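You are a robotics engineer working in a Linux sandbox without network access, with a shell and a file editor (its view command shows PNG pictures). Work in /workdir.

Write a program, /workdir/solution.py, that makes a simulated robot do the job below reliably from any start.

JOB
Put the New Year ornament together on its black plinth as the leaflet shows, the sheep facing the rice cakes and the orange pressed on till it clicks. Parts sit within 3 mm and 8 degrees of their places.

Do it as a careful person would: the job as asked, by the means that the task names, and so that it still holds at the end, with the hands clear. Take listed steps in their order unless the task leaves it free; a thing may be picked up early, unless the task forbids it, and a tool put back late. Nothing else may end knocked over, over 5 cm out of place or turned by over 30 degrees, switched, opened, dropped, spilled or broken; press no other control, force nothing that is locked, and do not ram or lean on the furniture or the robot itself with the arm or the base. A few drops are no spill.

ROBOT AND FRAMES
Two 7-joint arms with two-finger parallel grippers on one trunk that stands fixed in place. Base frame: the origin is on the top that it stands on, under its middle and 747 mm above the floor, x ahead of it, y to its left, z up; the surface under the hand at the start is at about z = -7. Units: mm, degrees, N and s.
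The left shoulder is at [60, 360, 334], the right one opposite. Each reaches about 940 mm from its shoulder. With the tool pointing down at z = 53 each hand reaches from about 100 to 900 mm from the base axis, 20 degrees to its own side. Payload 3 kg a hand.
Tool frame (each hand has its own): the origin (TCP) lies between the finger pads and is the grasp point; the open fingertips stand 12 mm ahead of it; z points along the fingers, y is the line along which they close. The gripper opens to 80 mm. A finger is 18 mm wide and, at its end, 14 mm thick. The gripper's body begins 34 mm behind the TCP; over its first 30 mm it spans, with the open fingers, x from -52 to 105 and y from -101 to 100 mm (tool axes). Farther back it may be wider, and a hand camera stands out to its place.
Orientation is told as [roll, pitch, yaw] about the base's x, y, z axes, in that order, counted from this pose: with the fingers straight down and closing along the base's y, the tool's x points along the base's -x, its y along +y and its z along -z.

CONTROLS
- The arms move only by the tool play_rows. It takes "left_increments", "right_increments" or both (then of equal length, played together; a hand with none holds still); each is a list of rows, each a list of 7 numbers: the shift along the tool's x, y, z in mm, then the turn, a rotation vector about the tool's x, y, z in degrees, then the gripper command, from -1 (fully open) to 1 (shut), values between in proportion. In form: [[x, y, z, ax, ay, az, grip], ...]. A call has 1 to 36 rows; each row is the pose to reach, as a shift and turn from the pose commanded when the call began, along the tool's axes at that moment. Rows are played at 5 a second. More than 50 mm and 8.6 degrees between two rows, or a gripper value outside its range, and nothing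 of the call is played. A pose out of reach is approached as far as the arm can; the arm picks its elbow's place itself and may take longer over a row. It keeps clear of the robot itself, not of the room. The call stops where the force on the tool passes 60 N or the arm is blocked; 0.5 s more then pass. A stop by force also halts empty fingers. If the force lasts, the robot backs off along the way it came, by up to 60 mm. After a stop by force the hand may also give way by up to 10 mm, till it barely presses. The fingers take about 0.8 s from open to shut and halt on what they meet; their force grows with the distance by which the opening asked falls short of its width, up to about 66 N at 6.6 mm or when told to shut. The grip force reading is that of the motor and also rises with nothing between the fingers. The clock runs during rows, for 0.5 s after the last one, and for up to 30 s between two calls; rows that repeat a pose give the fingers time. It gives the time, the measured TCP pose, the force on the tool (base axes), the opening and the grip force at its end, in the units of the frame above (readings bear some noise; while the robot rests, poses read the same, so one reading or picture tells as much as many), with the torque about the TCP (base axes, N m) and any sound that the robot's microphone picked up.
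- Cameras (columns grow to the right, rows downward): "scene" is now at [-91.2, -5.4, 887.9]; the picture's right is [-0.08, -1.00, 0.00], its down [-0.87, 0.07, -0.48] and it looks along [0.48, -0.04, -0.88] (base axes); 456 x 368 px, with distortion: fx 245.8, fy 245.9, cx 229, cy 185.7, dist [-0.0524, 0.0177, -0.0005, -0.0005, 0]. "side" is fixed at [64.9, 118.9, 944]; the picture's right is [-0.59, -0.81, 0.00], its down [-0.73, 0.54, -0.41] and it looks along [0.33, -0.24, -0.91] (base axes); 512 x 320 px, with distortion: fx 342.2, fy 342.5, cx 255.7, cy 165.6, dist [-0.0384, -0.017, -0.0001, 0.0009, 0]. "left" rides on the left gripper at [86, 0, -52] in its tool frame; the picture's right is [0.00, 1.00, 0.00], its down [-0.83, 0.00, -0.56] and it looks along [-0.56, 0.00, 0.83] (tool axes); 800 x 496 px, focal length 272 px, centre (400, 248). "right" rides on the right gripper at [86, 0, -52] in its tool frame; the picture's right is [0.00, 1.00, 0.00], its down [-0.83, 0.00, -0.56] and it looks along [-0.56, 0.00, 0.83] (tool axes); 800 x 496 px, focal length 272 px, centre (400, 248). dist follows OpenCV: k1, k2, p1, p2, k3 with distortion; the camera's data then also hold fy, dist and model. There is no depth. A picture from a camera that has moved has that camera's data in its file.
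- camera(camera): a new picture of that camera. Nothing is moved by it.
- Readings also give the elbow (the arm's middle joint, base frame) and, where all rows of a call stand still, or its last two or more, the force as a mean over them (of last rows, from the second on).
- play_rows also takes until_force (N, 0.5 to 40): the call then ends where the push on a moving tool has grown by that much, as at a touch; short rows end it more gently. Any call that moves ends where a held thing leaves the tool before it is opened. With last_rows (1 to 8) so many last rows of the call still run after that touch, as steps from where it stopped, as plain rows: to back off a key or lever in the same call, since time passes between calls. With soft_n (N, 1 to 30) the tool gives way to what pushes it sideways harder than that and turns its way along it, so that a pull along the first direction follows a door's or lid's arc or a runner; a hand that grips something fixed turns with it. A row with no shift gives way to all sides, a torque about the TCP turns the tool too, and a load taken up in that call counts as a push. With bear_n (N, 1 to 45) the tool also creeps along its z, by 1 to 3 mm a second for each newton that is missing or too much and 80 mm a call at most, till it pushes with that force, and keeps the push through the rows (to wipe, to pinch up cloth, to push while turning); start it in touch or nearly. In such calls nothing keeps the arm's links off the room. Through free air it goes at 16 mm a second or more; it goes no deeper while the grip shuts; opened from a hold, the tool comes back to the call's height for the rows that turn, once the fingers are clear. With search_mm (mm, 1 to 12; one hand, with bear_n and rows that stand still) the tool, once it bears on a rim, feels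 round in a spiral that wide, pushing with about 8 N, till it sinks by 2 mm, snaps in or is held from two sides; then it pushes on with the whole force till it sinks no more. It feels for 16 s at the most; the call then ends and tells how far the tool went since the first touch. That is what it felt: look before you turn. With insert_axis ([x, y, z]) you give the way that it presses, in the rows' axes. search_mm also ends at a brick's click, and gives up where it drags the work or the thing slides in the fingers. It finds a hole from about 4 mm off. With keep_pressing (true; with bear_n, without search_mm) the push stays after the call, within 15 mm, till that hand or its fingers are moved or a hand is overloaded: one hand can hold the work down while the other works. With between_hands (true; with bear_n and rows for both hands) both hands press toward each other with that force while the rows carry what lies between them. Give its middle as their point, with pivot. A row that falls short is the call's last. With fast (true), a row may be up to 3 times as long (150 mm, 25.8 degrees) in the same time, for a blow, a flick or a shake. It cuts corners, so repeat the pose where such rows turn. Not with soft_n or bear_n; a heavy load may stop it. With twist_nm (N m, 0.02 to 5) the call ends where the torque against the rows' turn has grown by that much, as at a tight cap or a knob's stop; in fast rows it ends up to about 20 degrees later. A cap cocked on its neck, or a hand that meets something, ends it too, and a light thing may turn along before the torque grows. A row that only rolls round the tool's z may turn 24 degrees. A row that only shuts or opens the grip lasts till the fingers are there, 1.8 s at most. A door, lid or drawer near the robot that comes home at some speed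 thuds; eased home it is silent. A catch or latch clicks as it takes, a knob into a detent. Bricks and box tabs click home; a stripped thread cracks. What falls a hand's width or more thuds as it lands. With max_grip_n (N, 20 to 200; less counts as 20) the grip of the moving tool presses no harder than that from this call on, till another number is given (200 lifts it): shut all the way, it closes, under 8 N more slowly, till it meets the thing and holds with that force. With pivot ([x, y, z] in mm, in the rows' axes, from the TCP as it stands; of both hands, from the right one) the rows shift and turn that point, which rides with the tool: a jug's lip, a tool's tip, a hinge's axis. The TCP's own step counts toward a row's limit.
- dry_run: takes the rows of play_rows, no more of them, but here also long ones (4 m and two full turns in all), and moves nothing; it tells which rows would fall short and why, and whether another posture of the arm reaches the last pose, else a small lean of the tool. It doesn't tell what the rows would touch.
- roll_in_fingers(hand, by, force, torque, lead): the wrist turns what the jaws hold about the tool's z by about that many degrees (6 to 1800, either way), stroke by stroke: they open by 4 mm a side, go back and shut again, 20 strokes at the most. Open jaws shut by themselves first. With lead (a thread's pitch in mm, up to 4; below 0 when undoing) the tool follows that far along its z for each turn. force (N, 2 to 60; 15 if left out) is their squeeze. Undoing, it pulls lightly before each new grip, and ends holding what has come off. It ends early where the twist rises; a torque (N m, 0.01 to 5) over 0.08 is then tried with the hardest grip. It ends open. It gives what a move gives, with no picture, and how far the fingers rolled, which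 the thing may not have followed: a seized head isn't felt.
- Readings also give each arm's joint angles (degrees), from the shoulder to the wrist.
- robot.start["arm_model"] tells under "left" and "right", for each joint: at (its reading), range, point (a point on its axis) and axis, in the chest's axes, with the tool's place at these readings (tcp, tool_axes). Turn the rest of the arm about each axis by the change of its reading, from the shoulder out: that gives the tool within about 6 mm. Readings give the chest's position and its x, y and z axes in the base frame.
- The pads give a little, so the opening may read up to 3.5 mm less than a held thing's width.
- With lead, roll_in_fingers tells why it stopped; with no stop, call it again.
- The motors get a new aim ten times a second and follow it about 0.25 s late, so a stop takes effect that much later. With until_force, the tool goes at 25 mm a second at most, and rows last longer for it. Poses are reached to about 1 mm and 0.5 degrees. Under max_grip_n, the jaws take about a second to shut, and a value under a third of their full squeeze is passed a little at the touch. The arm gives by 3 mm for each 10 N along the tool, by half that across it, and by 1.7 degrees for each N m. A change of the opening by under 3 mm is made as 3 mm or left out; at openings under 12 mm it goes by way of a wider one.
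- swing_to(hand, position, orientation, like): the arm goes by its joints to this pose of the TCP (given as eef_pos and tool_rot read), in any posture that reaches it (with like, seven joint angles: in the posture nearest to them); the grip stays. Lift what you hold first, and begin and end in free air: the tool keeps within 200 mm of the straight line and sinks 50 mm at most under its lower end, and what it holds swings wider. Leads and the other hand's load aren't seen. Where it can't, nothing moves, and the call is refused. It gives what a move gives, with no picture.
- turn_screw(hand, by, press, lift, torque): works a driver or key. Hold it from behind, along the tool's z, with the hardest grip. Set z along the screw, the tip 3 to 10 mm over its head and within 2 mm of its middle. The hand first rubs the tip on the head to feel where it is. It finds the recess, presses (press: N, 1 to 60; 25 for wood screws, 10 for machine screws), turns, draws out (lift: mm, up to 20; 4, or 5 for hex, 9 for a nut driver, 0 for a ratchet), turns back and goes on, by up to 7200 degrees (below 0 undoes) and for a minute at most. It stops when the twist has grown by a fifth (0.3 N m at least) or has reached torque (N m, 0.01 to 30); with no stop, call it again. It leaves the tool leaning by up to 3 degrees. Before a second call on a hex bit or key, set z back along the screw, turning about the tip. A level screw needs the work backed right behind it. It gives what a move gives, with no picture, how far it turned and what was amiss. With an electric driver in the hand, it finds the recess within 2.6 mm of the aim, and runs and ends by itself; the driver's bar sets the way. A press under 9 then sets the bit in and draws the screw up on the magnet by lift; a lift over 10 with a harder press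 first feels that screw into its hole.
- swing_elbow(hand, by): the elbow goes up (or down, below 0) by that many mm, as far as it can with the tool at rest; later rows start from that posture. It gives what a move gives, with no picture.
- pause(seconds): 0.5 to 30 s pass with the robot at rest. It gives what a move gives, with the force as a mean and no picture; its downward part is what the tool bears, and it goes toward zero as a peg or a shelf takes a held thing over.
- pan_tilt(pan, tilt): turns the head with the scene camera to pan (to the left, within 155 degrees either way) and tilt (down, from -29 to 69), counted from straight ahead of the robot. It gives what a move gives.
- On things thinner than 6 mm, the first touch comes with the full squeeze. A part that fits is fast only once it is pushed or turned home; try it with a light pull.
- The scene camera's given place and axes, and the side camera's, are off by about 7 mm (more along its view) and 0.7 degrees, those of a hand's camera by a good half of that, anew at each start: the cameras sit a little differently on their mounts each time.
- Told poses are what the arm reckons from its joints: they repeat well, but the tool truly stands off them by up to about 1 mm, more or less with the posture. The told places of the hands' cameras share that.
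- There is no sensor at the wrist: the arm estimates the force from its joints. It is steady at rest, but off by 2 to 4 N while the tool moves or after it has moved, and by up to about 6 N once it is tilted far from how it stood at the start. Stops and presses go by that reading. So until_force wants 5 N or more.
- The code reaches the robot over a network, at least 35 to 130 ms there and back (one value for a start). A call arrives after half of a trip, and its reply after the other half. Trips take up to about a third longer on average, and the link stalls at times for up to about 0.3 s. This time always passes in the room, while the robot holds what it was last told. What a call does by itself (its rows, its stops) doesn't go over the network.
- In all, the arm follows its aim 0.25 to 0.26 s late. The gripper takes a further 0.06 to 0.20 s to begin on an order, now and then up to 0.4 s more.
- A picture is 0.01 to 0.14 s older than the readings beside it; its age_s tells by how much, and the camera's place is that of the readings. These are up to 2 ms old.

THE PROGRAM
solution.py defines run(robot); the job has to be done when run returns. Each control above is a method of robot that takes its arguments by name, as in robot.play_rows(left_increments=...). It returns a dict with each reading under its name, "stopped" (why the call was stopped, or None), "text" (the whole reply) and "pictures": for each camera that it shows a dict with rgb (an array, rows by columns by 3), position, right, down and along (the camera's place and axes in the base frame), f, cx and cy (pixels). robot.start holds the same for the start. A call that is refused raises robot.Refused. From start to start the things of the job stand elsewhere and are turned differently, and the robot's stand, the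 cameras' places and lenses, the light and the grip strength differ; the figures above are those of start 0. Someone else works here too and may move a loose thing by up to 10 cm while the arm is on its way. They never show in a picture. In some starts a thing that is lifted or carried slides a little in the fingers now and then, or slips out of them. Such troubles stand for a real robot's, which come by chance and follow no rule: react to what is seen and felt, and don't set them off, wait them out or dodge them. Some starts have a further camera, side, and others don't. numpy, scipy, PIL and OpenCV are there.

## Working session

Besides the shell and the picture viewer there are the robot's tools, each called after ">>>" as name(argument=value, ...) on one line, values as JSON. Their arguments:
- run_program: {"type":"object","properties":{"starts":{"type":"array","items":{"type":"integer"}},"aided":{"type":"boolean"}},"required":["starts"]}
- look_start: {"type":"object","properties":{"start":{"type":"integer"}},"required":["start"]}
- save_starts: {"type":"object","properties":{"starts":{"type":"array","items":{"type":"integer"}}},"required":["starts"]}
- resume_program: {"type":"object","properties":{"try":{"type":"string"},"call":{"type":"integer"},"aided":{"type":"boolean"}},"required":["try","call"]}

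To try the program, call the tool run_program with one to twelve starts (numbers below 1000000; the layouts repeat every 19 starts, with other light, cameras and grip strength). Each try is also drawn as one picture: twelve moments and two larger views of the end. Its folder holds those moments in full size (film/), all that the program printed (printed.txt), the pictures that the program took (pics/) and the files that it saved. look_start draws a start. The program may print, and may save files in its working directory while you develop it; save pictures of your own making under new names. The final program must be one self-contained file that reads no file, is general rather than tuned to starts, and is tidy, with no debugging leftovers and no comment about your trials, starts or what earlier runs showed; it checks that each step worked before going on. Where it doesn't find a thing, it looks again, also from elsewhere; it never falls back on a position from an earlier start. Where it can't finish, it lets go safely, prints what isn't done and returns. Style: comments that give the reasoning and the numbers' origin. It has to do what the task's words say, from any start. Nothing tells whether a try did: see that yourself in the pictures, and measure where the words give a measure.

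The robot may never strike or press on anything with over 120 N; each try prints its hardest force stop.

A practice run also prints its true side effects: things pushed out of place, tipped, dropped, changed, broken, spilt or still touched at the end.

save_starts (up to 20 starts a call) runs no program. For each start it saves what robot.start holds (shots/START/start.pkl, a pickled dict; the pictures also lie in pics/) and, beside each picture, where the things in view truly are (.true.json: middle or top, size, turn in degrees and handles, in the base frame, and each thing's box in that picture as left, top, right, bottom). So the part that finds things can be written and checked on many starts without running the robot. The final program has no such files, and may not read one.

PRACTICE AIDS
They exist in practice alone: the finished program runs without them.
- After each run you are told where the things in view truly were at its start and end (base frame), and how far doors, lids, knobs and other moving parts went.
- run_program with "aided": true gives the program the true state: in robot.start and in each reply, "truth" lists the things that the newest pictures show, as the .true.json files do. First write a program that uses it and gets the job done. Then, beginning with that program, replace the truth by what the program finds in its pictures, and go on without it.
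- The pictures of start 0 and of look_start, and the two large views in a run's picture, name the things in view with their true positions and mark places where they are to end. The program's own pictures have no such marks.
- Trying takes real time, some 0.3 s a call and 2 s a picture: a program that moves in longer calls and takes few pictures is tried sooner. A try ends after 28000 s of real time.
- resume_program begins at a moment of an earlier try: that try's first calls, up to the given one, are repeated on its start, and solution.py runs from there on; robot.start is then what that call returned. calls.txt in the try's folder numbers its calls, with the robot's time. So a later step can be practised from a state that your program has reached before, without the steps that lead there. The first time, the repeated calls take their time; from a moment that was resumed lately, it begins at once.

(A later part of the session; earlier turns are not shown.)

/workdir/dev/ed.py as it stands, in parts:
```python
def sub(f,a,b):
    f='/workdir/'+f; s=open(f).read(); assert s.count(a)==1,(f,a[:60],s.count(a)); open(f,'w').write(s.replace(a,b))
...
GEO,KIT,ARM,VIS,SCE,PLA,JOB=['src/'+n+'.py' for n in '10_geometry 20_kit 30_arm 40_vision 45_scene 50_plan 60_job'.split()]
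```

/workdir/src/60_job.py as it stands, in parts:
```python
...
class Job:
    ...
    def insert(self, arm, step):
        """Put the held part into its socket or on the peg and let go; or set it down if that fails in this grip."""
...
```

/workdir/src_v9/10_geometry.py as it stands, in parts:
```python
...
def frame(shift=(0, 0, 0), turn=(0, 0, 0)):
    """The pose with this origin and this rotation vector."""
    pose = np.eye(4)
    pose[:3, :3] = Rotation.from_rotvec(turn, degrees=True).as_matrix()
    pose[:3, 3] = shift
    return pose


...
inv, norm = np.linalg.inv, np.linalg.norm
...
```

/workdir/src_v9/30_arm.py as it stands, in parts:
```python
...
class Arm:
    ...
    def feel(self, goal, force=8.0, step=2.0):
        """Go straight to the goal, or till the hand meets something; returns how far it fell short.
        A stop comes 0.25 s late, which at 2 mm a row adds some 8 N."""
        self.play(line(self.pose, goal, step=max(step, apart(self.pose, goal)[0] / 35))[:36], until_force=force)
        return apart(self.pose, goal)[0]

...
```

View /workdir/v/a.png

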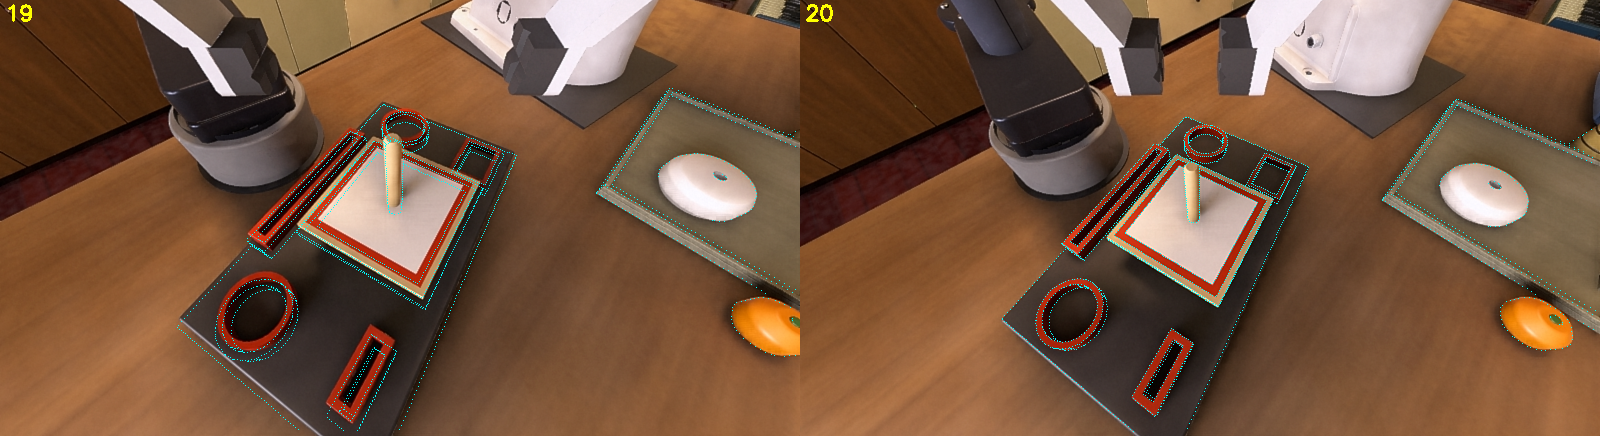

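>>> resume_program(try="048_start115", call=135)

```text
start 115: the program ran to its end; ended at 307 s after 17 calls; force stops 0; side effects: newyear plinth is still touched; picture: runs/049_start115/film.png
truly, at the start (base frame, mm): ornament plinth middle [216.0, 79.0, 49.0], turned 108.0 degrees; large rice cake middle [253.0, 262.0, 15.0], turned -80.0 degrees; small rice cake middle [308.0, -136.0, 13.0], turned -84.0 degrees; gold screen middle [428.0, -187.0, 60.0], turned -84.0 degrees; bamboo decoration middle [292.0, 416.0, 37.0], turned 134.0 degrees; bamboo decoration middle [483.0, -221.0, 37.0], turned -57.0 degrees; greeting sign middle [345.0, 278.0, 35.0], turned -80.0 degrees; clay sheep middle [374.0, -139.0, 23.0], turned 100.0 degrees; wooden orange middle [321.0, 192.0, 9.0], turned 13.0 degrees; ornament leaflet middle [553.0, 99.0, 130.0], turned -82.0 degrees; blue t-shirt middle [368.0, 582.0, 9.0], its own corners (two of the hem, then the upper outer ends) [[482.0, 627.0, 9.0], [494.0, 561.0, 6.0], [409.0, 516.0, 7.0], [386.0, 659.0, 9.0]], the middle of its top edge [490.0, 606.0, 5.0], 27% lying open; yuzu soap middle [563.0, 622.0, 9.0], turned -80.0 degrees; rice cake board middle [289.0, 309.0, 9.0], turned -80.0 degrees; gold screen board middle [362.0, -174.0, 9.0], turned -84.0 degrees
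truly, at the end (base frame, mm): ornament plinth middle [176.0, 25.0, 49.0], turned 113.0 degrees; large rice cake middle [253.0, 262.0, 15.0], turned -80.0 degrees; small rice cake middle [308.0, -136.0, 13.0], turned -84.0 degrees; gold screen middle [428.0, -187.0, 60.0], turned -84.0 degrees; bamboo decoration middle [292.0, 416.0, 37.0], turned 134.0 degrees; bamboo decoration middle [483.0, -221.0, 37.0], turned -57.0 degrees; greeting sign middle [345.0, 278.0, 35.0], turned -80.0 degrees; clay sheep middle [374.0, -139.0, 23.0], turned 100.0 degrees; wooden orange middle [321.0, 192.0, 9.0], turned 13.0 degrees; gold screen board middle [362.0, -174.0, 9.0], turned -84.0 degrees; rice cake board middle [289.0, 309.0, 9.0], turned -80.0 degrees; ornament leaflet middle [553.0, 99.0, 130.0], turned -82.0 degrees
[  73.5   -1.3    1.4  168.9    0.    12.3 -140. ] [[-164.0, 164.0], [-99.0, 99.0], [-164.0, 164.0], [6.0, 174.0], [-164.0, 164.0], [-33.0, 179.0], [-209.0, 119.0]] 7.8 [145.6  44.8  87.6]
[148.   44.4  87.3] [-3.4, 2.7, 0.4] [0.04, -0.11, 0.05] [ -1.1 168.7  12.3] None
[151.7  42.4  87.2] [-2.9, 3.7, -0.3] [-0.07, -0.12, 0.08] [ -0.7 168.2  12.4] None
[153.9  41.6  87.1] [-0.3, 3.2, 0.0] [-0.01, 0.12, 0.04] [ -0.6 168.   12.5] None
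[156.   40.8  87.2] [-2.7, 1.4, -1.9] [0.02, -0.14, -0.03] [ -0.4 167.8  12.5] None
[159.7  40.3  87.2] [-1.5, 1.3, -1.8] [0.11, 0.12, 0.03] [ -0.2 167.4  12.7] None
[161.9  38.4  87. ] [-1.1, 1.1, -5.3] [-0.25, -0.26, 0.03] [1.00e-01 1.67e+02 1.28e+01] None
[165.3  37.6  87.9] [-0.4, 0.1, -6.5] [0.05, -0.14, 0.0] [1.000e-01 1.668e+02 1.310e+01] None
[167.8  37.   87.2] [-1.5, -0.4, -6.2] [-0.06, -0.27, -0.03] [  0.4 166.5  12.9] None
[170.   36.3  87.9] [-0.9, -0.3, -6.6] [0.03, -0.15, 0.0] [  0.4 166.4  13. ] None
[173.   34.2  87.5] [-0.3, -0.7, -5.8] [0.08, -0.16, -0.1] [  0.9 165.7  13.4] None
[176.1  33.5  87.1] [-0.3, -0.2, -6.5] [-0.01, -0.1, -0.07] [  1.1 165.4  13.5] None
[178.7  33.5  88. ] [-0.4, 0.2, -7.8] [-0.01, -0.14, -0.04] [  1.  165.1  13.9] None
[181.7  31.5  87.5] [-0.6, -0.1, -6.9] [0.09, -0.02, -0.03] [  1.5 164.9  13.4] None
[183.8  30.9  87.8] [-0.4, 0.0, -7.5] [0.1, -0.06, -0.04] [  1.6 164.5  13.8] None
[186.8  29.5  87.4] [-1.1, 1.1, -6.0] [-0.14, -0.22, 0.06] [  1.9 164.2  13.7] None
```

```bash
cd /workdir; wc -l src/*; grep -n "def slide_plinth" -A48 src/60_job.py
```

```text
     8 src/00_head.py
   181 src/10_geometry.py
    98 src/20_kit.py
   289 src/30_arm.py
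   340 src/40_vision.py
   231 src/45_scene.py
   306 src/50_plan.py
   634 src/60_job.py
  2087 total
429:    def slide_plinth(self, shift):
430-        """Draw the plinth over the table by its peg, or by the small cake if that is on the peg."""
431-        scene, step = self.scene, next(step for step in STEPS if step.name == 'small cake')
432-        handle, gap = scene.placed.get(step) or scene.new(step.name).at(scene.seat(step)), 44 * scene.scale + SPARE
433-        arm, stance = next(self.hovers(handle, 16, range(0, 360, 15), gap))
434-        if self.watch_plinth(arm.look(), step) < FOUND:
435-            raise Trouble('the plinth is not where it was')
436-        arm.grip(gap)
437-        if arm.feel(scene.seat(step) @ stance, step=3) < 3:
438-            arm.pinch()
439-            self.slid, start = True, arm.pose
440-            arm.feel(frame(shift) @ start, 15)
441-            scene.move_plinth(frame((*(arm.pose - start)[:2, 3], 0)) @ scene.plinth.pose)
442-        self.let_go(arm)
443-        self.unsure = self.watch_plinth(arm.look(), step) < SURE
444-
445-    def draw_out(self, part, step):
446-        """Bear lightly on a boxed-in part with the shut fingertips and draw it out; False if they don't get at it."""
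447-        for arm, tool, shift in itertools.islice(Planner(self.scene, part).drags(self.arms, part, step), 18):
448-            hover = backed(tool, HOVER)
449-            legs = self.way_to(arm, hover)
450-            if legs and arm.gets_along(legs + [line(hover, tool), line(tool, shift @ tool)]):
451-                self.approach(arm, legs)
452-                self.scene.loose.remove(part)
453-                self.unsure = True
454-                arm.grip(0)
455-                arm.feel(raised(tool, 6), step=4)
456-                arm.feel(raised(tool, -6), 6)
457-                arm.bear([arm.pose] * 6 + line(arm.pose, shift @ arm.pose, step=4.5), 6)  # the force takes a second to build up
458-                arm.move(raised(arm.pose, 12), 6)
459-                arm.move(backed(arm.pose, HOVER), 15)
460-                return True
461-        return False
462-
463-    def press_from_above(self, step):
464-        """The click takes up to 42 N, which is more than a grip passes on; so push with the shut fingertips."""
465-        arm, tool = self.reach_over(step, self.scene.shapes[step.name].corners[:, 2].max() + 12, range(0, 360, 30), 0)
466-        arm.clicked = False
467-        arm.grip(0)
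468-        arm.place(raised(tool, 8))
469-        arm.feel(raised(tool, -4))
470-        self.press(arm, (25, 40, 40))
471-        arm.move(raised(arm.pose, HOVER), 15)
472-        arm.grip(OPEN)
473-        self.verify(step, [arm.look()])
474-
475-    def straighten(self, step):
476-        """A jolt tips the screen against the side of its slot, which takes its middle 4 mm off. A pinch rights it."""
477-        arm, tool = self.reach_over(step, 106 * self.scene.scale, (0, 180), 34)
```

```bash
cd /workdir; grep -n "def feel" -A32 src/30_arm.py; grep -n "def move" -A45 src/30_arm.py; cat dev/build.sh; cat dev/ed.py; grep -n "slid\b\|slide_plinth" src/*
```

```text
245:    def feel(self, goal, force=8.0, step=2.0):
246-        """Go straight to the goal, or till the hand meets something; returns how far it fell short.
247-        A stop comes 0.25 s late, which at 2 mm a row adds some 8 N."""
248-        self.play(line(self.pose, goal, step=max(step, apart(self.pose, goal)[0] / 35))[:36], until_force=force)
249-        return apart(self.pose, goal)[0]
250-
251-    def bear(self, poses, force, **options):
252-        """Go through these poses, bearing straight down with that force."""
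253-        self.play(poses, bear_n=force, insert_axis=(-self.pose[2, :3]).tolist(), **options)
254-
255-    def grip(self, opening):
256-        self.opening = min(opening, OPEN)
257-        self.play([self.pose] * 2)
258-
259-    def pinch(self):
260-        """Shut the jaws, softly till they meet the part; at full speed they would knock it against what it stands on."""
261-        self.opening = 0
262-        for force in 20, 200:  # the least that can be asked, and no limit
263-            self.play([self.pose] * 2, max_grip_n=force)
264-
265-    def look(self):
266-        return View(self.robot.camera(camera=self.side)['pictures'][self.side], self)
267-
268-    def posture(self, bearing, yaw=0.0, elbow=0.0):
269-        """Joints that hold the hand about 400 mm up, well over the leaflet, pointing down with this yaw
270-        and at this bearing from the shoulder."""
271-        mirror = -SIDE[self.side]
272-        return np.array([mirror * (bearing - elbow * 0.8), -30, mirror * elbow, 137, 0, 73, mirror * (bearing - yaw)], float)
273-
274-    def swing(self, joints, splits=3):
275-        """Go by the joints. A swing may not bulge by more than 200 mm, so a wide or a refused one is made in halves."""
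276-        pose = self.model.forward(joints)[0]
277-        angles = Rotation.from_matrix((pose @ DOWN)[:3, :3]).as_euler('xyz', degrees=True)
236:    def move(self, goal, step=ROW_MM):
237-        self.travel(line(self.pose, goal, step=step))
238-
239-    def place(self, goal):
240-        """A move ends up to 1 mm off, and the sockets have half that for play; so make up for it, unless something is met."""
241-        for _ in range(3):
242-            if self.feel(goal, 10, 5) < 0.3 or self.reply['stopped']:
243-                break
244-
245-    def feel(self, goal, force=8.0, step=2.0):
246-        """Go straight to the goal, or till the hand meets something; returns how far it fell short.
247-        A stop comes 0.25 s late, which at 2 mm a row adds some 8 N."""
248-        self.play(line(self.pose, goal, step=max(step, apart(self.pose, goal)[0] / 35))[:36], until_force=force)
249-        return apart(self.pose, goal)[0]
250-
251-    def bear(self, poses, force, **options):
252-        """Go through these poses, bearing straight down with that force."""
253-        self.play(poses, bear_n=force, insert_axis=(-self.pose[2, :3]).tolist(), **options)
254-
255-    def grip(self, opening):
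256-        self.opening = min(opening, OPEN)
257-        self.play([self.pose] * 2)
258-
259-    def pinch(self):
260-        """Shut the jaws, softly till they meet the part; at full speed they would knock it against what it stands on."""
261-        self.opening = 0
262-        for force in 20, 200:  # the least that can be asked, and no limit
263-            self.play([self.pose] * 2, max_grip_n=force)
264-
265-    def look(self):
266-        return View(self.robot.camera(camera=self.side)['pictures'][self.side], self)
267-
268-    def posture(self, bearing, yaw=0.0, elbow=0.0):
269-        """Joints that hold the hand about 400 mm up, well over the leaflet, pointing down with this yaw
270-        and at this bearing from the shoulder."""
271-        mirror = -SIDE[self.side]
272-        return np.array([mirror * (bearing - elbow * 0.8), -30, mirror * elbow, 137, 0, 73, mirror * (bearing - yaw)], float)
273-
274-    def swing(self, joints, splits=3):
275-        """Go by the joints. A swing may not bulge by more than 200 mm, so a wide or a refused one is made in halves."""
276-        pose = self.model.forward(joints)[0]
277-        angles = Rotation.from_matrix((pose @ DOWN)[:3, :3]).as_euler('xyz', degrees=True)
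278-        try:
279-            if abs(joints[0] - self.joints[0]) < 95 or not splits:
280-                self.note(self.robot.swing_to(hand=self.side, position=pose[:3, 3].tolist(),
281-                                              orientation=angles.tolist(), like=joints.tolist()))
#!/bin/sh
cd /workdir; cat src/*.py $@ > solution.py; python3 -m py_compile solution.py
def sub(f,a,b):
    f='/workdir/'+f; s=open(f).read(); assert s.count(a)==1,(f,a[:60],s.count(a)); open(f,'w').write(s.replace(a,b))
def between(f,a,b,new):
    f='/workdir/'+f; s=open(f).read(); i=s.index(a); j=s.index(b,i) if b else len(s); open(f,'w').write(s[:i]+new+s[j:])
GEO,KIT,ARM,VIS,SCE,PLA,JOB=['src/'+n+'.py' for n in '10_geometry 20_kit 30_arm 40_vision 45_scene 50_plan 60_job'.split()]
src/30_arm.py:201:        """Whether the jaws have closed further on the part, which then has slid to a thinner piece of it."""
src/45_scene.py:129:        return fitted(rough.pose @ frame((x, 0, 0)) for x in range(-9, 10, 3))  # it may have slid along there
src/60_job.py:33:        self.slid = False  # whether the plinth has been slid into reach, which is done only once
src/60_job.py:85:            raise Trouble(f'the {held.name} has slid in the fingers')
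src/60_job.py:189:        """Measure how the part sits in the fingers; it may have slid between the pads, or turned there.
src/60_job.py:217:        for gain, (slid_score, slid) in slides:
src/60_job.py:219:            slid_score = DOUBTED + (slid_score - DOUBTED) * min(1, 1.3 * support(slid, [view], others)[1] / (shown + 1))
src/60_job.py:221:                score, seen = slid_score, slid
src/60_job.py:319:                raise Trouble(f'the {part.name} slid in the fingers as it was lifted')
src/60_job.py:389:            if short() > 2.5:  # it may have slid down in the fingers, and so be at the bottom or on the rim
src/60_job.py:429:    def slide_plinth(self, shift):
src/60_job.py:439:            self.slid, start = True, arm.pose
src/60_job.py:563:        if parts and not self.slid and (shift := plinth_shift(scene, self.arms, parts[0], step)).any():
src/60_job.py:564:            return self.slide_plinth(shift)
```

```bash
cd /workdir; sed -n 150,235p src/30_arm.py; sed -n 545,634p src/60_job.py; grep -n "def plinth_shift" -A28 src/50_plan.py
```

```text
    def part_clearance(self, pose, shape):
        near = self.near(pose, shape.middle, np.ptp(shape.corners, axis=0) / 2 + 25)
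        return shape.distance(near).min(initial=carry(pose, shape.corners)[:, 2].min() - self.table)

    def arm_clearance(self, arm, joints, tool):
        """Distance of an arm's links from the room, and of its hand too from the other arm.
        The balls are roomy and the robot guards itself, so they may reach 30 mm into the robot."""
        centres, radii = arm.model.balls(joints)
        things = np.minimum(self.things.query(centres, distance_upper_bound=200)[0], centres[:, 2] - self.table)
        mirror = (1, -SIDE[arm.side], 1)
        robot = np.minimum(TRUNK.distance(centres), WAITING.distance(centres * mirror)) + 30
        return min((np.minimum(things, robot) - radii).min(), WAITING.distance(carry(tool, HAND.cloud[::23]) * mirror).min())


class Trouble(Exception):
    """A step didn't go as meant; it is tried again from how things are then."""


class Slip(Trouble):
    """A part has left the fingers."""


class Arm:
    """One arm and its hand: where they are, and the calls that move them."""

    def __init__(self, robot, side):
        self.robot, self.side, self.model = robot, side, Kinematics(robot.start, side)
        self.shoulder = self.model.points[1]
        self.opening = OPEN
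        self.held = None  # a Thing, with its pose in the tool's frame as last seen
        self.holds = []  # and that pose as the fingers took it, and as it lay after each slide
        self.width = 0.0  # the gap at which they took it
        self.clicked = False
        self.mount_error = np.eye(4)  # how its camera truly sits, counted from its told pose
        self.note(robot.start)

    def note(self, reply):
        self.reply = reply
        self.pose = frame(reply[self.side + '_eef_pos'])
        self.pose[:3, :3] = Rotation.from_euler('xyz', reply[self.side + '_tool_rot'], degrees=True).as_matrix()
        self.pose = self.pose @ DOWN
        self.joints = np.array(reply[self.side + '_joint angles'])
        self.gap = reply[self.side + '_finger_gap']
        self.clicked |= bool(re.search('heard:.*(snap|click)', reply.get('text') or ''))
        if self.held and (self.gap < (10 if self.held.name in ROUND else 2.5) or 'left the tool' in (reply['stopped'] or '')):
            name, self.held = self.held.name, None
            self.grip(self.width + RELEASE)  # or they may shut on the 8 mm peg, and lift the plinth by it
            raise Slip(f'the {name} slipped out of the fingers')

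    def holds_by_end(self):
        """Whether the jaws have closed further on the part, which then has slid to a thinner piece of it."""
        return self.gap < self.width - 3

    def rows(self, poses):
        """Rows count from the measured pose, so that each call makes up for what the last fell short.
        Their rotation vectors keep growing past half a turn, so that the way round stays the same."""
        rows, turn = [], np.zeros(3)
        for step in inv(self.pose) @ np.array(poses):
            short = turn_of(step)
            turn = min((short, short - 360 * short / max(norm(short), 1e-9)), key=lambda option: norm(option - turn))
            rows.append([*step[:3, 3].tolist(), *turn.tolist(), 1 - 2 * self.opening / OPEN])
        return {self.side + '_increments': rows}

    def gets_along(self, legs):
        """The robot's own word on whether the arm can follow a path without meeting itself."""
        stride = sum(map(len, legs)) // (36 - len(legs)) + 1
        poses = [pose for leg in legs for pose in leg[::-stride][::-1]]
        return not poses or 'would fall short' not in self.robot.dry_run(**self.rows(poses))['text']

    def play(self, poses, **options):
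        """One call; returns why it stopped early, or None."""
        self.note(self.robot.play_rows(**self.rows(poses), **options))
        return self.reply['stopped']

    def travel(self, *legs):
        """Go through free air, halting after each leg so that no corner is cut."""
        for leg in legs:
            for k in range(0, len(leg), 20):  # 20 rows turn by less than half a turn
                end, stopped = leg[k:k + 20][-1], self.play(leg[k:k + 20])
                if not stopped and 3 < apart(self.pose, end)[0] < 20:  # the arm springs back after a push
                    stopped = self.play(line(self.pose, end))
                way, turn = apart(self.pose, end)
                if stopped or way > 8 or turn > 4:
                    raise Trouble(f'the {self.side} arm did not get through ({stopped or "out of reach"})')


    def is_done(self, step):
        amiss = {'screen': self.leaning, 'orange': not self.clicked}.get(step.name)
        return step in self.scene.placed and not (amiss and self.touches[step] < 4)

    def advance(self, step, attempt):
        """Do the next thing that a step needs: find its part, get it and its seat within reach, put it in, or touch it up."""
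        scene, arm, seat = self.scene, self.busy, self.scene.seat(step)
        if step in scene.placed:
            self.touches[step] += 1
            return self.straighten(step) if step.name == 'screen' else self.press_from_above(step)
        if arm and arm.held:
            self.mishaps += 1
            return self.insert(arm, step) if arm.held.name == step.name and self.mishaps < 4 else self.put_down(arm, seat)
        parts = [part for part in scene.loose if part.name == step.name]
        for part in parts:
            if self.fetch(part, scene.goals(step), step.depth * scene.scale):
                return self.insert(self.busy, step)
        if parts and not self.slid and (shift := plinth_shift(scene, self.arms, parts[0], step)).any():
            return self.slide_plinth(shift)
        for part in parts:
            for other, goals in Planner(scene, part).detours(self.arms, part, step):
                if self.fetch(other, goals, RACK_DEPTH * scene.scale, askew=True):
                    return self.put_down(self.busy, seat, goals)
        if not any(self.draw_out(part, step) for part in parts):
            scene.loose = [part for part in scene.loose if part not in parts]  # they may have been seen wrongly
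            self.search_table(attempt)

    def do(self, step):
        """One step of the leaflet, taken up again from how things are after any mishap."""
        self.tried = []
        for attempt in range(TRIES):
            try:
                if self.unsure:
                    self.look_round()
                self.advance(step, attempt)
            except (Trouble, self.robot.Refused) as trouble:
                print(f'{step.name}: {trouble}')
                self.unsure = True
            if self.is_done(step):
                return
        raise Trouble(f'the {step.name} could not be put in its place')

    def inspect(self):
        """See that no later step has upset an earlier one; True if all is well. The clicked orange holds the cakes."""
        views = [view for view in map(self.front_view, (35, -35)) if view]
        self.recheck(views)
        for step in STEPS:
            if step.name not in ROUND:
                self.verify(step, views, yaw=6.5)  # several pictures tell it more closely than one
        return all(map(self.is_done, STEPS))

    def assemble(self):
        self.survey()
        for _ in range(5):
            for step in STEPS:
                if not self.is_done(step):
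                    self.do(step)
            try:
                if self.inspect():
                    return
            except (Trouble, self.robot.Refused) as trouble:
                print(f'Inspection: {trouble}')
                self.unsure = True
        raise Trouble('the ornament did not pass the inspection')

    def finish(self):
        """Leave with empty hands, clear of the work."""
        arm = self.busy
        try:
            if arm and arm.held:
                self.put_down(arm, self.scene.plinth.pose)
        except Trouble:
            if arm.held:
                arm.feel(raised(arm.pose, self.scene.table - arm.pose[2, 3]))
                self.let_go(arm)
        self.park()


def run(robot):
    job, faults = Job(robot), []
    for stage in job.assemble, job.finish:
        try:
            stage()
        except Exception as error:  # whatever it was, the hands have to let go safely
            faults.append(str(error))
    faults += [f'the {step.name} is not in its place' for step in STEPS if step not in job.scene.placed]
    if not job.clicked:
        faults.append('the orange was not heard to click')
    print('Not done: ' + '; '.join(faults) if faults else 'The ornament is together.')
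293:def plinth_shift(scene, arms, part, step):
294-    """A shift of the plinth that lets a hand get at a step's seat, nearest to the middle between the arms first. It is
295-    zero if there is no need or none helps, and under the 5 cm by which things may end out of place."""
296-    start, around = scene.plinth.pose, [*scene.trays, *scene.loose, scene.leaflet]
297-    shifts = sorted((carry(spin(a), (44, 0, 0)) for a in range(0, 360, 20)), key=lambda shift: norm(start[:2, 3] + shift[:2] - (330, 0)))
298-    for shift in [np.zeros(3)] + shifts[:9]:
299-        scene.move_plinth(frame(shift) @ start)
300-        planner = Planner(scene, part)
301-        picks = (planner.picks(arms, part.at(goal), [(0, goal)], step.depth, patience=20) for _, goal in scene.goals(step)[:4])
302-        helps = (not shift.any() or min(map(scene.plinth.distance, around)) > 10) and any(map(any, picks))
303-        scene.move_plinth(start)
304-        if helps:
305-            return shift
306-    return np.zeros(3)
```

```bash
cd /workdir; ls runs | tail -8; cat runs/049*/printed.txt | head -40; df -h /workdir | tail -1
```

```text
045_start118
045_start119
045_start120
046_start109
046_start115
047_start109
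048_start115
049_start115
[  73.5   -1.3    1.4  168.9    0.    12.3 -140. ] [[-164.0, 164.0], [-99.0, 99.0], [-164.0, 164.0], [6.0, 174.0], [-164.0, 164.0], [-33.0, 179.0], [-209.0, 119.0]] 7.8 [145.6  44.8  87.6]
[148.   44.4  87.3] [-3.4, 2.7, 0.4] [0.04, -0.11, 0.05] [ -1.1 168.7  12.3] None
[151.7  42.4  87.2] [-2.9, 3.7, -0.3] [-0.07, -0.12, 0.08] [ -0.7 168.2  12.4] None
[153.9  41.6  87.1] [-0.3, 3.2, 0.0] [-0.01, 0.12, 0.04] [ -0.6 168.   12.5] None
[156.   40.8  87.2] [-2.7, 1.4, -1.9] [0.02, -0.14, -0.03] [ -0.4 167.8  12.5] None
[159.7  40.3  87.2] [-1.5, 1.3, -1.8] [0.11, 0.12, 0.03] [ -0.2 167.4  12.7] None
[161.9  38.4  87. ] [-1.1, 1.1, -5.3] [-0.25, -0.26, 0.03] [1.00e-01 1.67e+02 1.28e+01] None
[165.3  37.6  87.9] [-0.4, 0.1, -6.5] [0.05, -0.14, 0.0] [1.000e-01 1.668e+02 1.310e+01] None
[167.8  37.   87.2] [-1.5, -0.4, -6.2] [-0.06, -0.27, -0.03] [  0.4 166.5  12.9] None
[170.   36.3  87.9] [-0.9, -0.3, -6.6] [0.03, -0.15, 0.0] [  0.4 166.4  13. ] None
[173.   34.2  87.5] [-0.3, -0.7, -5.8] [0.08, -0.16, -0.1] [  0.9 165.7  13.4] None
[176.1  33.5  87.1] [-0.3, -0.2, -6.5] [-0.01, -0.1, -0.07] [  1.1 165.4  13.5] None
[178.7  33.5  88. ] [-0.4, 0.2, -7.8] [-0.01, -0.14, -0.04] [  1.  165.1  13.9] None
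[181.7  31.5  87.5] [-0.6, -0.1, -6.9] [0.09, -0.02, -0.03] [  1.5 164.9  13.4] None
[183.8  30.9  87.8] [-0.4, 0.0, -7.5] [0.1, -0.06, -0.04] [  1.6 164.5  13.8] None
[186.8  29.5  87.4] [-1.1, 1.1, -6.0] [-0.14, -0.22, 0.06] [  1.9 164.2  13.7] None
/dev/vda        252G   22G   60G  27% /
```

```bash
cd /workdir; grep -n -i "until_force.: 15\|until_force=15\|slide_plinth" -A3 runs/048_start115/trace.txt | cut -c1-260 | head -30; cat dev/trace.py | head -70
```

```text
68:  86   76    > slide_plinth [ 41.3 -15.    0. ]
69-  86   76      = way_to right [145.9  45.4 137.8 145.3   0.   -0.    0. ] -> None 
70-  86   76      = way_to right [145.9  45.4 137.8 160.3   0.   -0.    0. ] -> None 
71-  86   76      = way_to right [145.9  45.4 137.8 175.3   0.   -0.    0. ] -> None 
--
92: 104   78      play l 23 [ 42.5 -11.3   0.1  -0.   -0.   -0.    1. ] {'until_force': 15} | pos [149.9, 43.1, 87.1] F [2.2, -0.5, -0.4] gap 7.8 39.8 | the force on the tool changed by as much as w 
93- 104   78      = feel [186.9  30.1  87.3 145.1  -0.1  -0.1   0. ] 15 -> 39.28 
94- 105   78      play l 2 [-0.   0.   0.  -0.  -0.  -0.   0.5] {} | pos [149.6, 43.0, 87.2] F [-0.3, -0.3, -0.2] gap 18.9 0.1 |  
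95- 107   78      = watch_plinth view20 small cake -> 0.68 plinth[139.1  38.4  -2.3   0.    0.  114.5]


# ================= development tracing (not part of the final program)
import pickle, time, traceback, os
np.set_printoptions(precision=2, suppress=True, linewidth=200)
_log = open('trace.txt', 'w'); _views = []; _truth = [None]; os.makedirs('views', exist_ok=True); _n = [0]; _t0 = time.process_time(); _depth = [0]
def _p(*a): print('%4d %4.0f' % (_n[0], time.process_time() - _t0), '  ' * _depth[0], *a, file=_log, flush=True)
def _vec(M): return np.r_[M[:3, 3], turn_of(M)]
def _show(x):
    if isinstance(x, Thing): return '%s%s' % (x.name, _vec(x.pose).round(1))
    if isinstance(x, Arm): return x.side
    if isinstance(x, View): return 'view%d' % x.n
    if isinstance(x, Pick): return 'Pick(%s %s grip%s w%.1f)' % (x.arm.side, x.joints.round(), unfold(x.grip.pose).round(1), x.grip.width)
    if isinstance(x, Step): return x.name
    if isinstance(x, np.ndarray): return str((unfold(x) if x.shape == (4, 4) else x).round(1))
    if isinstance(x, (list, tuple)): return '[%d]' % len(x) if len(x) > 5 else '(' + ', '.join(map(_show, x)) + ')'
    if isinstance(x, (float, np.floating)): return '%.2f' % x
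    return str(x)[:60] if not isinstance(x, Map) else 'map'
def _wrap(cls, name, enter=False, after=None):
    f = getattr(cls, name, None)
    if f is None: return
    def g(self, *a, **k):
        if enter: _p('>', name, *map(_show, a))
        _depth[0] += enter
        try: r = f(self, *a, **k)
        except Trouble as e:
            _p('!', name, e); raise
        finally: _depth[0] -= enter
        if not enter or r is not None or after: _p('<' if enter else '=', name, *([] if enter else map(_show, a[:2])), '->', _show(r), after(self, *a) if after else '')
        return r
    setattr(cls, name, g)
class _Robot:
    def __init__(s, r): s.r = r; s.start = r.start; s.Refused = r.Refused
    def __getattr__(s, name):
        def g(**k):
            o = getattr(s.r, name)(**k); _n[0] += 1
            if name == 'camera': _truth[0] = o.get('truth')
            opts = {a: b for a, b in k.items() if 'increments' not in a and a != 'insert_axis'}
            if name == 'play_rows':
                side = 'left' if 'left_increments' in k else 'right'; rows = k[side + '_increments']
                extra = [l for l in o['text'].split('\n') if l and not l.startswith(('time_s', 'left_', 'right_', 'chest', 'head', 'left joints', 'right joints', 'stopped', 'stops so'))]
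                if opts or o['stopped'] or len(rows) <= 2 and not np.any(np.round(rows[-1][:6], 3)) or extra:
                    _p('play', side[0], len(rows), np.round(rows[-1], 1), opts, '| pos', o[side + '_eef_pos'], 'F', o[side + '_force'], 'gap', o[side + '_finger_gap'], o[side + '_grip_force'], '|', (o['stopped'] or '').split('): ')[-1][:45], extra or '')
            elif name == 'dry_run' and 'every row' not in o['text']: _p('dry', o['text'][:200])
            return o
        return g
_init = View.__init__
_play = Arm.play
def _pl(self, poses, **o):
    r = _play(self, poses, **o); w, t = apart(self.pose, poses[-1])
    if not o and (w > 3 or t > 2): _p('MISS', self.side, _vec(inv(poses[-1]) @ self.pose).round(1), self.joints)
    return r
Arm.play = _pl
def _vinit(self, picture, arm):
    _init(self, picture, arm); self.n = len(_views)
    _views.append(dict(side=arm.side, pose=arm.pose.copy(), gap=arm.gap, call=_n[0], held=arm.held and (arm.held.name, arm.held.pose), state=_state(), truth=_truth[0], joints=arm.joints, pic={**picture, 'rgb': None}))
    open('views/%d.bin' % self.n, 'wb').write(cv2.imencode('.png', picture['rgb'])[1].tobytes())
View.__init__ = _vinit
_job = [None]
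def _state():
    j = _job[0]; sc = j.scene; d = lambda t: t and (t.name, t.pose.copy())
    return dict(table=sc.table, scale=sc.scale, leaflet=d(sc.leaflet), plinth=d(sc.plinth), trays=[*map(d, sc.trays)], loose=[*map(d, sc.loose)],
                placed=[*map(d, sc.placed.values())], steps=[STEPS.index(k) for k in sc.placed], mounts={a.side: a.mount_error.copy() for a in j.arms}, busy=j.busy and j.busy.side,
                held={a.side: (d(a.held), a.opening) for a in j.arms})
_jinit = Job.__init__
def _ji(self, robot): _jinit(self, robot); _job[0] = self
Job.__init__ = _ji
_wrap(Job, 'survey', True, lambda j: 'scale %.3f table %.1f ' % (j.scene.scale, j.scene.table) + ' '.join(_show(t) for t in j.scene.others()))
_wrap(Job, 'calibrate', True, lambda j, arm, v: _vec(arm.mount_error))
for _name in 'do', 'take', 'insert', 'search_table', 'look_round', 'press', 'press_from_above', 'slide_plinth', 'draw_out', 'straighten', 'put_down', 'dip', 'lower', 'inspect', 'verify', 'aim', 'finish': _wrap(Job, _name, True)
```

```bash
cd /workdir; export OMP_NUM_THREADS=1 OPENBLAS_NUM_THREADS=1
python3 - <<'E'
import sys; sys.path.insert(0,'dev')
from ed import *
sub(JOB,"""            arm.feel(frame(shift) @ start, 15)
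""","""            for _ in range(8):  # the force reading jumps while the arm moves, so only a push that lasts means an obstacle
                if arm.feel(frame(shift) @ start, 20) < 3 or norm(arm.reply[arm.side + '_force'][:2]) > 12:
                    break
""")
E
dev/build.sh dev/trace.py
```

```text
(no output)
```

>>> resume_program(try="045_start115", call=32)

```text
start 115: the program ran to its end; ended at 750 s after 450 calls; force stops 0; side effects: none; picture: runs/050_start115/film.png
truly, at the start (base frame, mm): ornament plinth middle [216.0, 79.0, 49.0], turned 108.0 degrees; large rice cake middle [253.0, 262.0, 15.0], turned -80.0 degrees; small rice cake middle [308.0, -136.0, 13.0], turned -84.0 degrees; gold screen middle [428.0, -187.0, 60.0], turned -84.0 degrees; bamboo decoration middle [292.0, 416.0, 37.0], turned 134.0 degrees; bamboo decoration middle [483.0, -221.0, 37.0], turned -57.0 degrees; greeting sign middle [345.0, 278.0, 35.0], turned -80.0 degrees; clay sheep middle [374.0, -139.0, 23.0], turned 100.0 degrees; wooden orange middle [321.0, 192.0, 9.0], turned 13.0 degrees; ornament leaflet middle [553.0, 99.0, 130.0], turned -82.0 degrees; blue t-shirt middle [368.0, 582.0, 9.0], its own corners (two of the hem, then the upper outer ends) [[482.0, 627.0, 9.0], [494.0, 561.0, 6.0], [409.0, 516.0, 7.0], [386.0, 659.0, 9.0]], the middle of its top edge [490.0, 606.0, 5.0], 27% lying open; yuzu soap middle [563.0, 622.0, 9.0], turned -80.0 degrees; rice cake board middle [289.0, 309.0, 9.0], turned -80.0 degrees; gold screen board middle [362.0, -174.0, 9.0], turned -84.0 degrees
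truly, at the end (base frame, mm): ornament plinth middle [175.0, 27.0, 49.0], turned 112.0 degrees; large rice cake middle [186.0, 31.0, 60.0], turned 27.0 degrees; small rice cake middle [185.0, 31.0, 81.0], turned 164.0 degrees; gold screen middle [125.0, 7.0, 74.0], turned 112.0 degrees; bamboo decoration middle [120.0, 93.0, 57.0], turned 110.0 degrees; bamboo decoration middle [181.0, -59.0, 57.0], turned 113.0 degrees; greeting sign middle [240.0, -30.0, 49.0], turned 112.0 degrees; clay sheep middle [184.0, 110.0, 37.0], turned 112.0 degrees; wooden orange middle [186.0, 31.0, 103.0], turned 120.0 degrees
The ornament is together.
```

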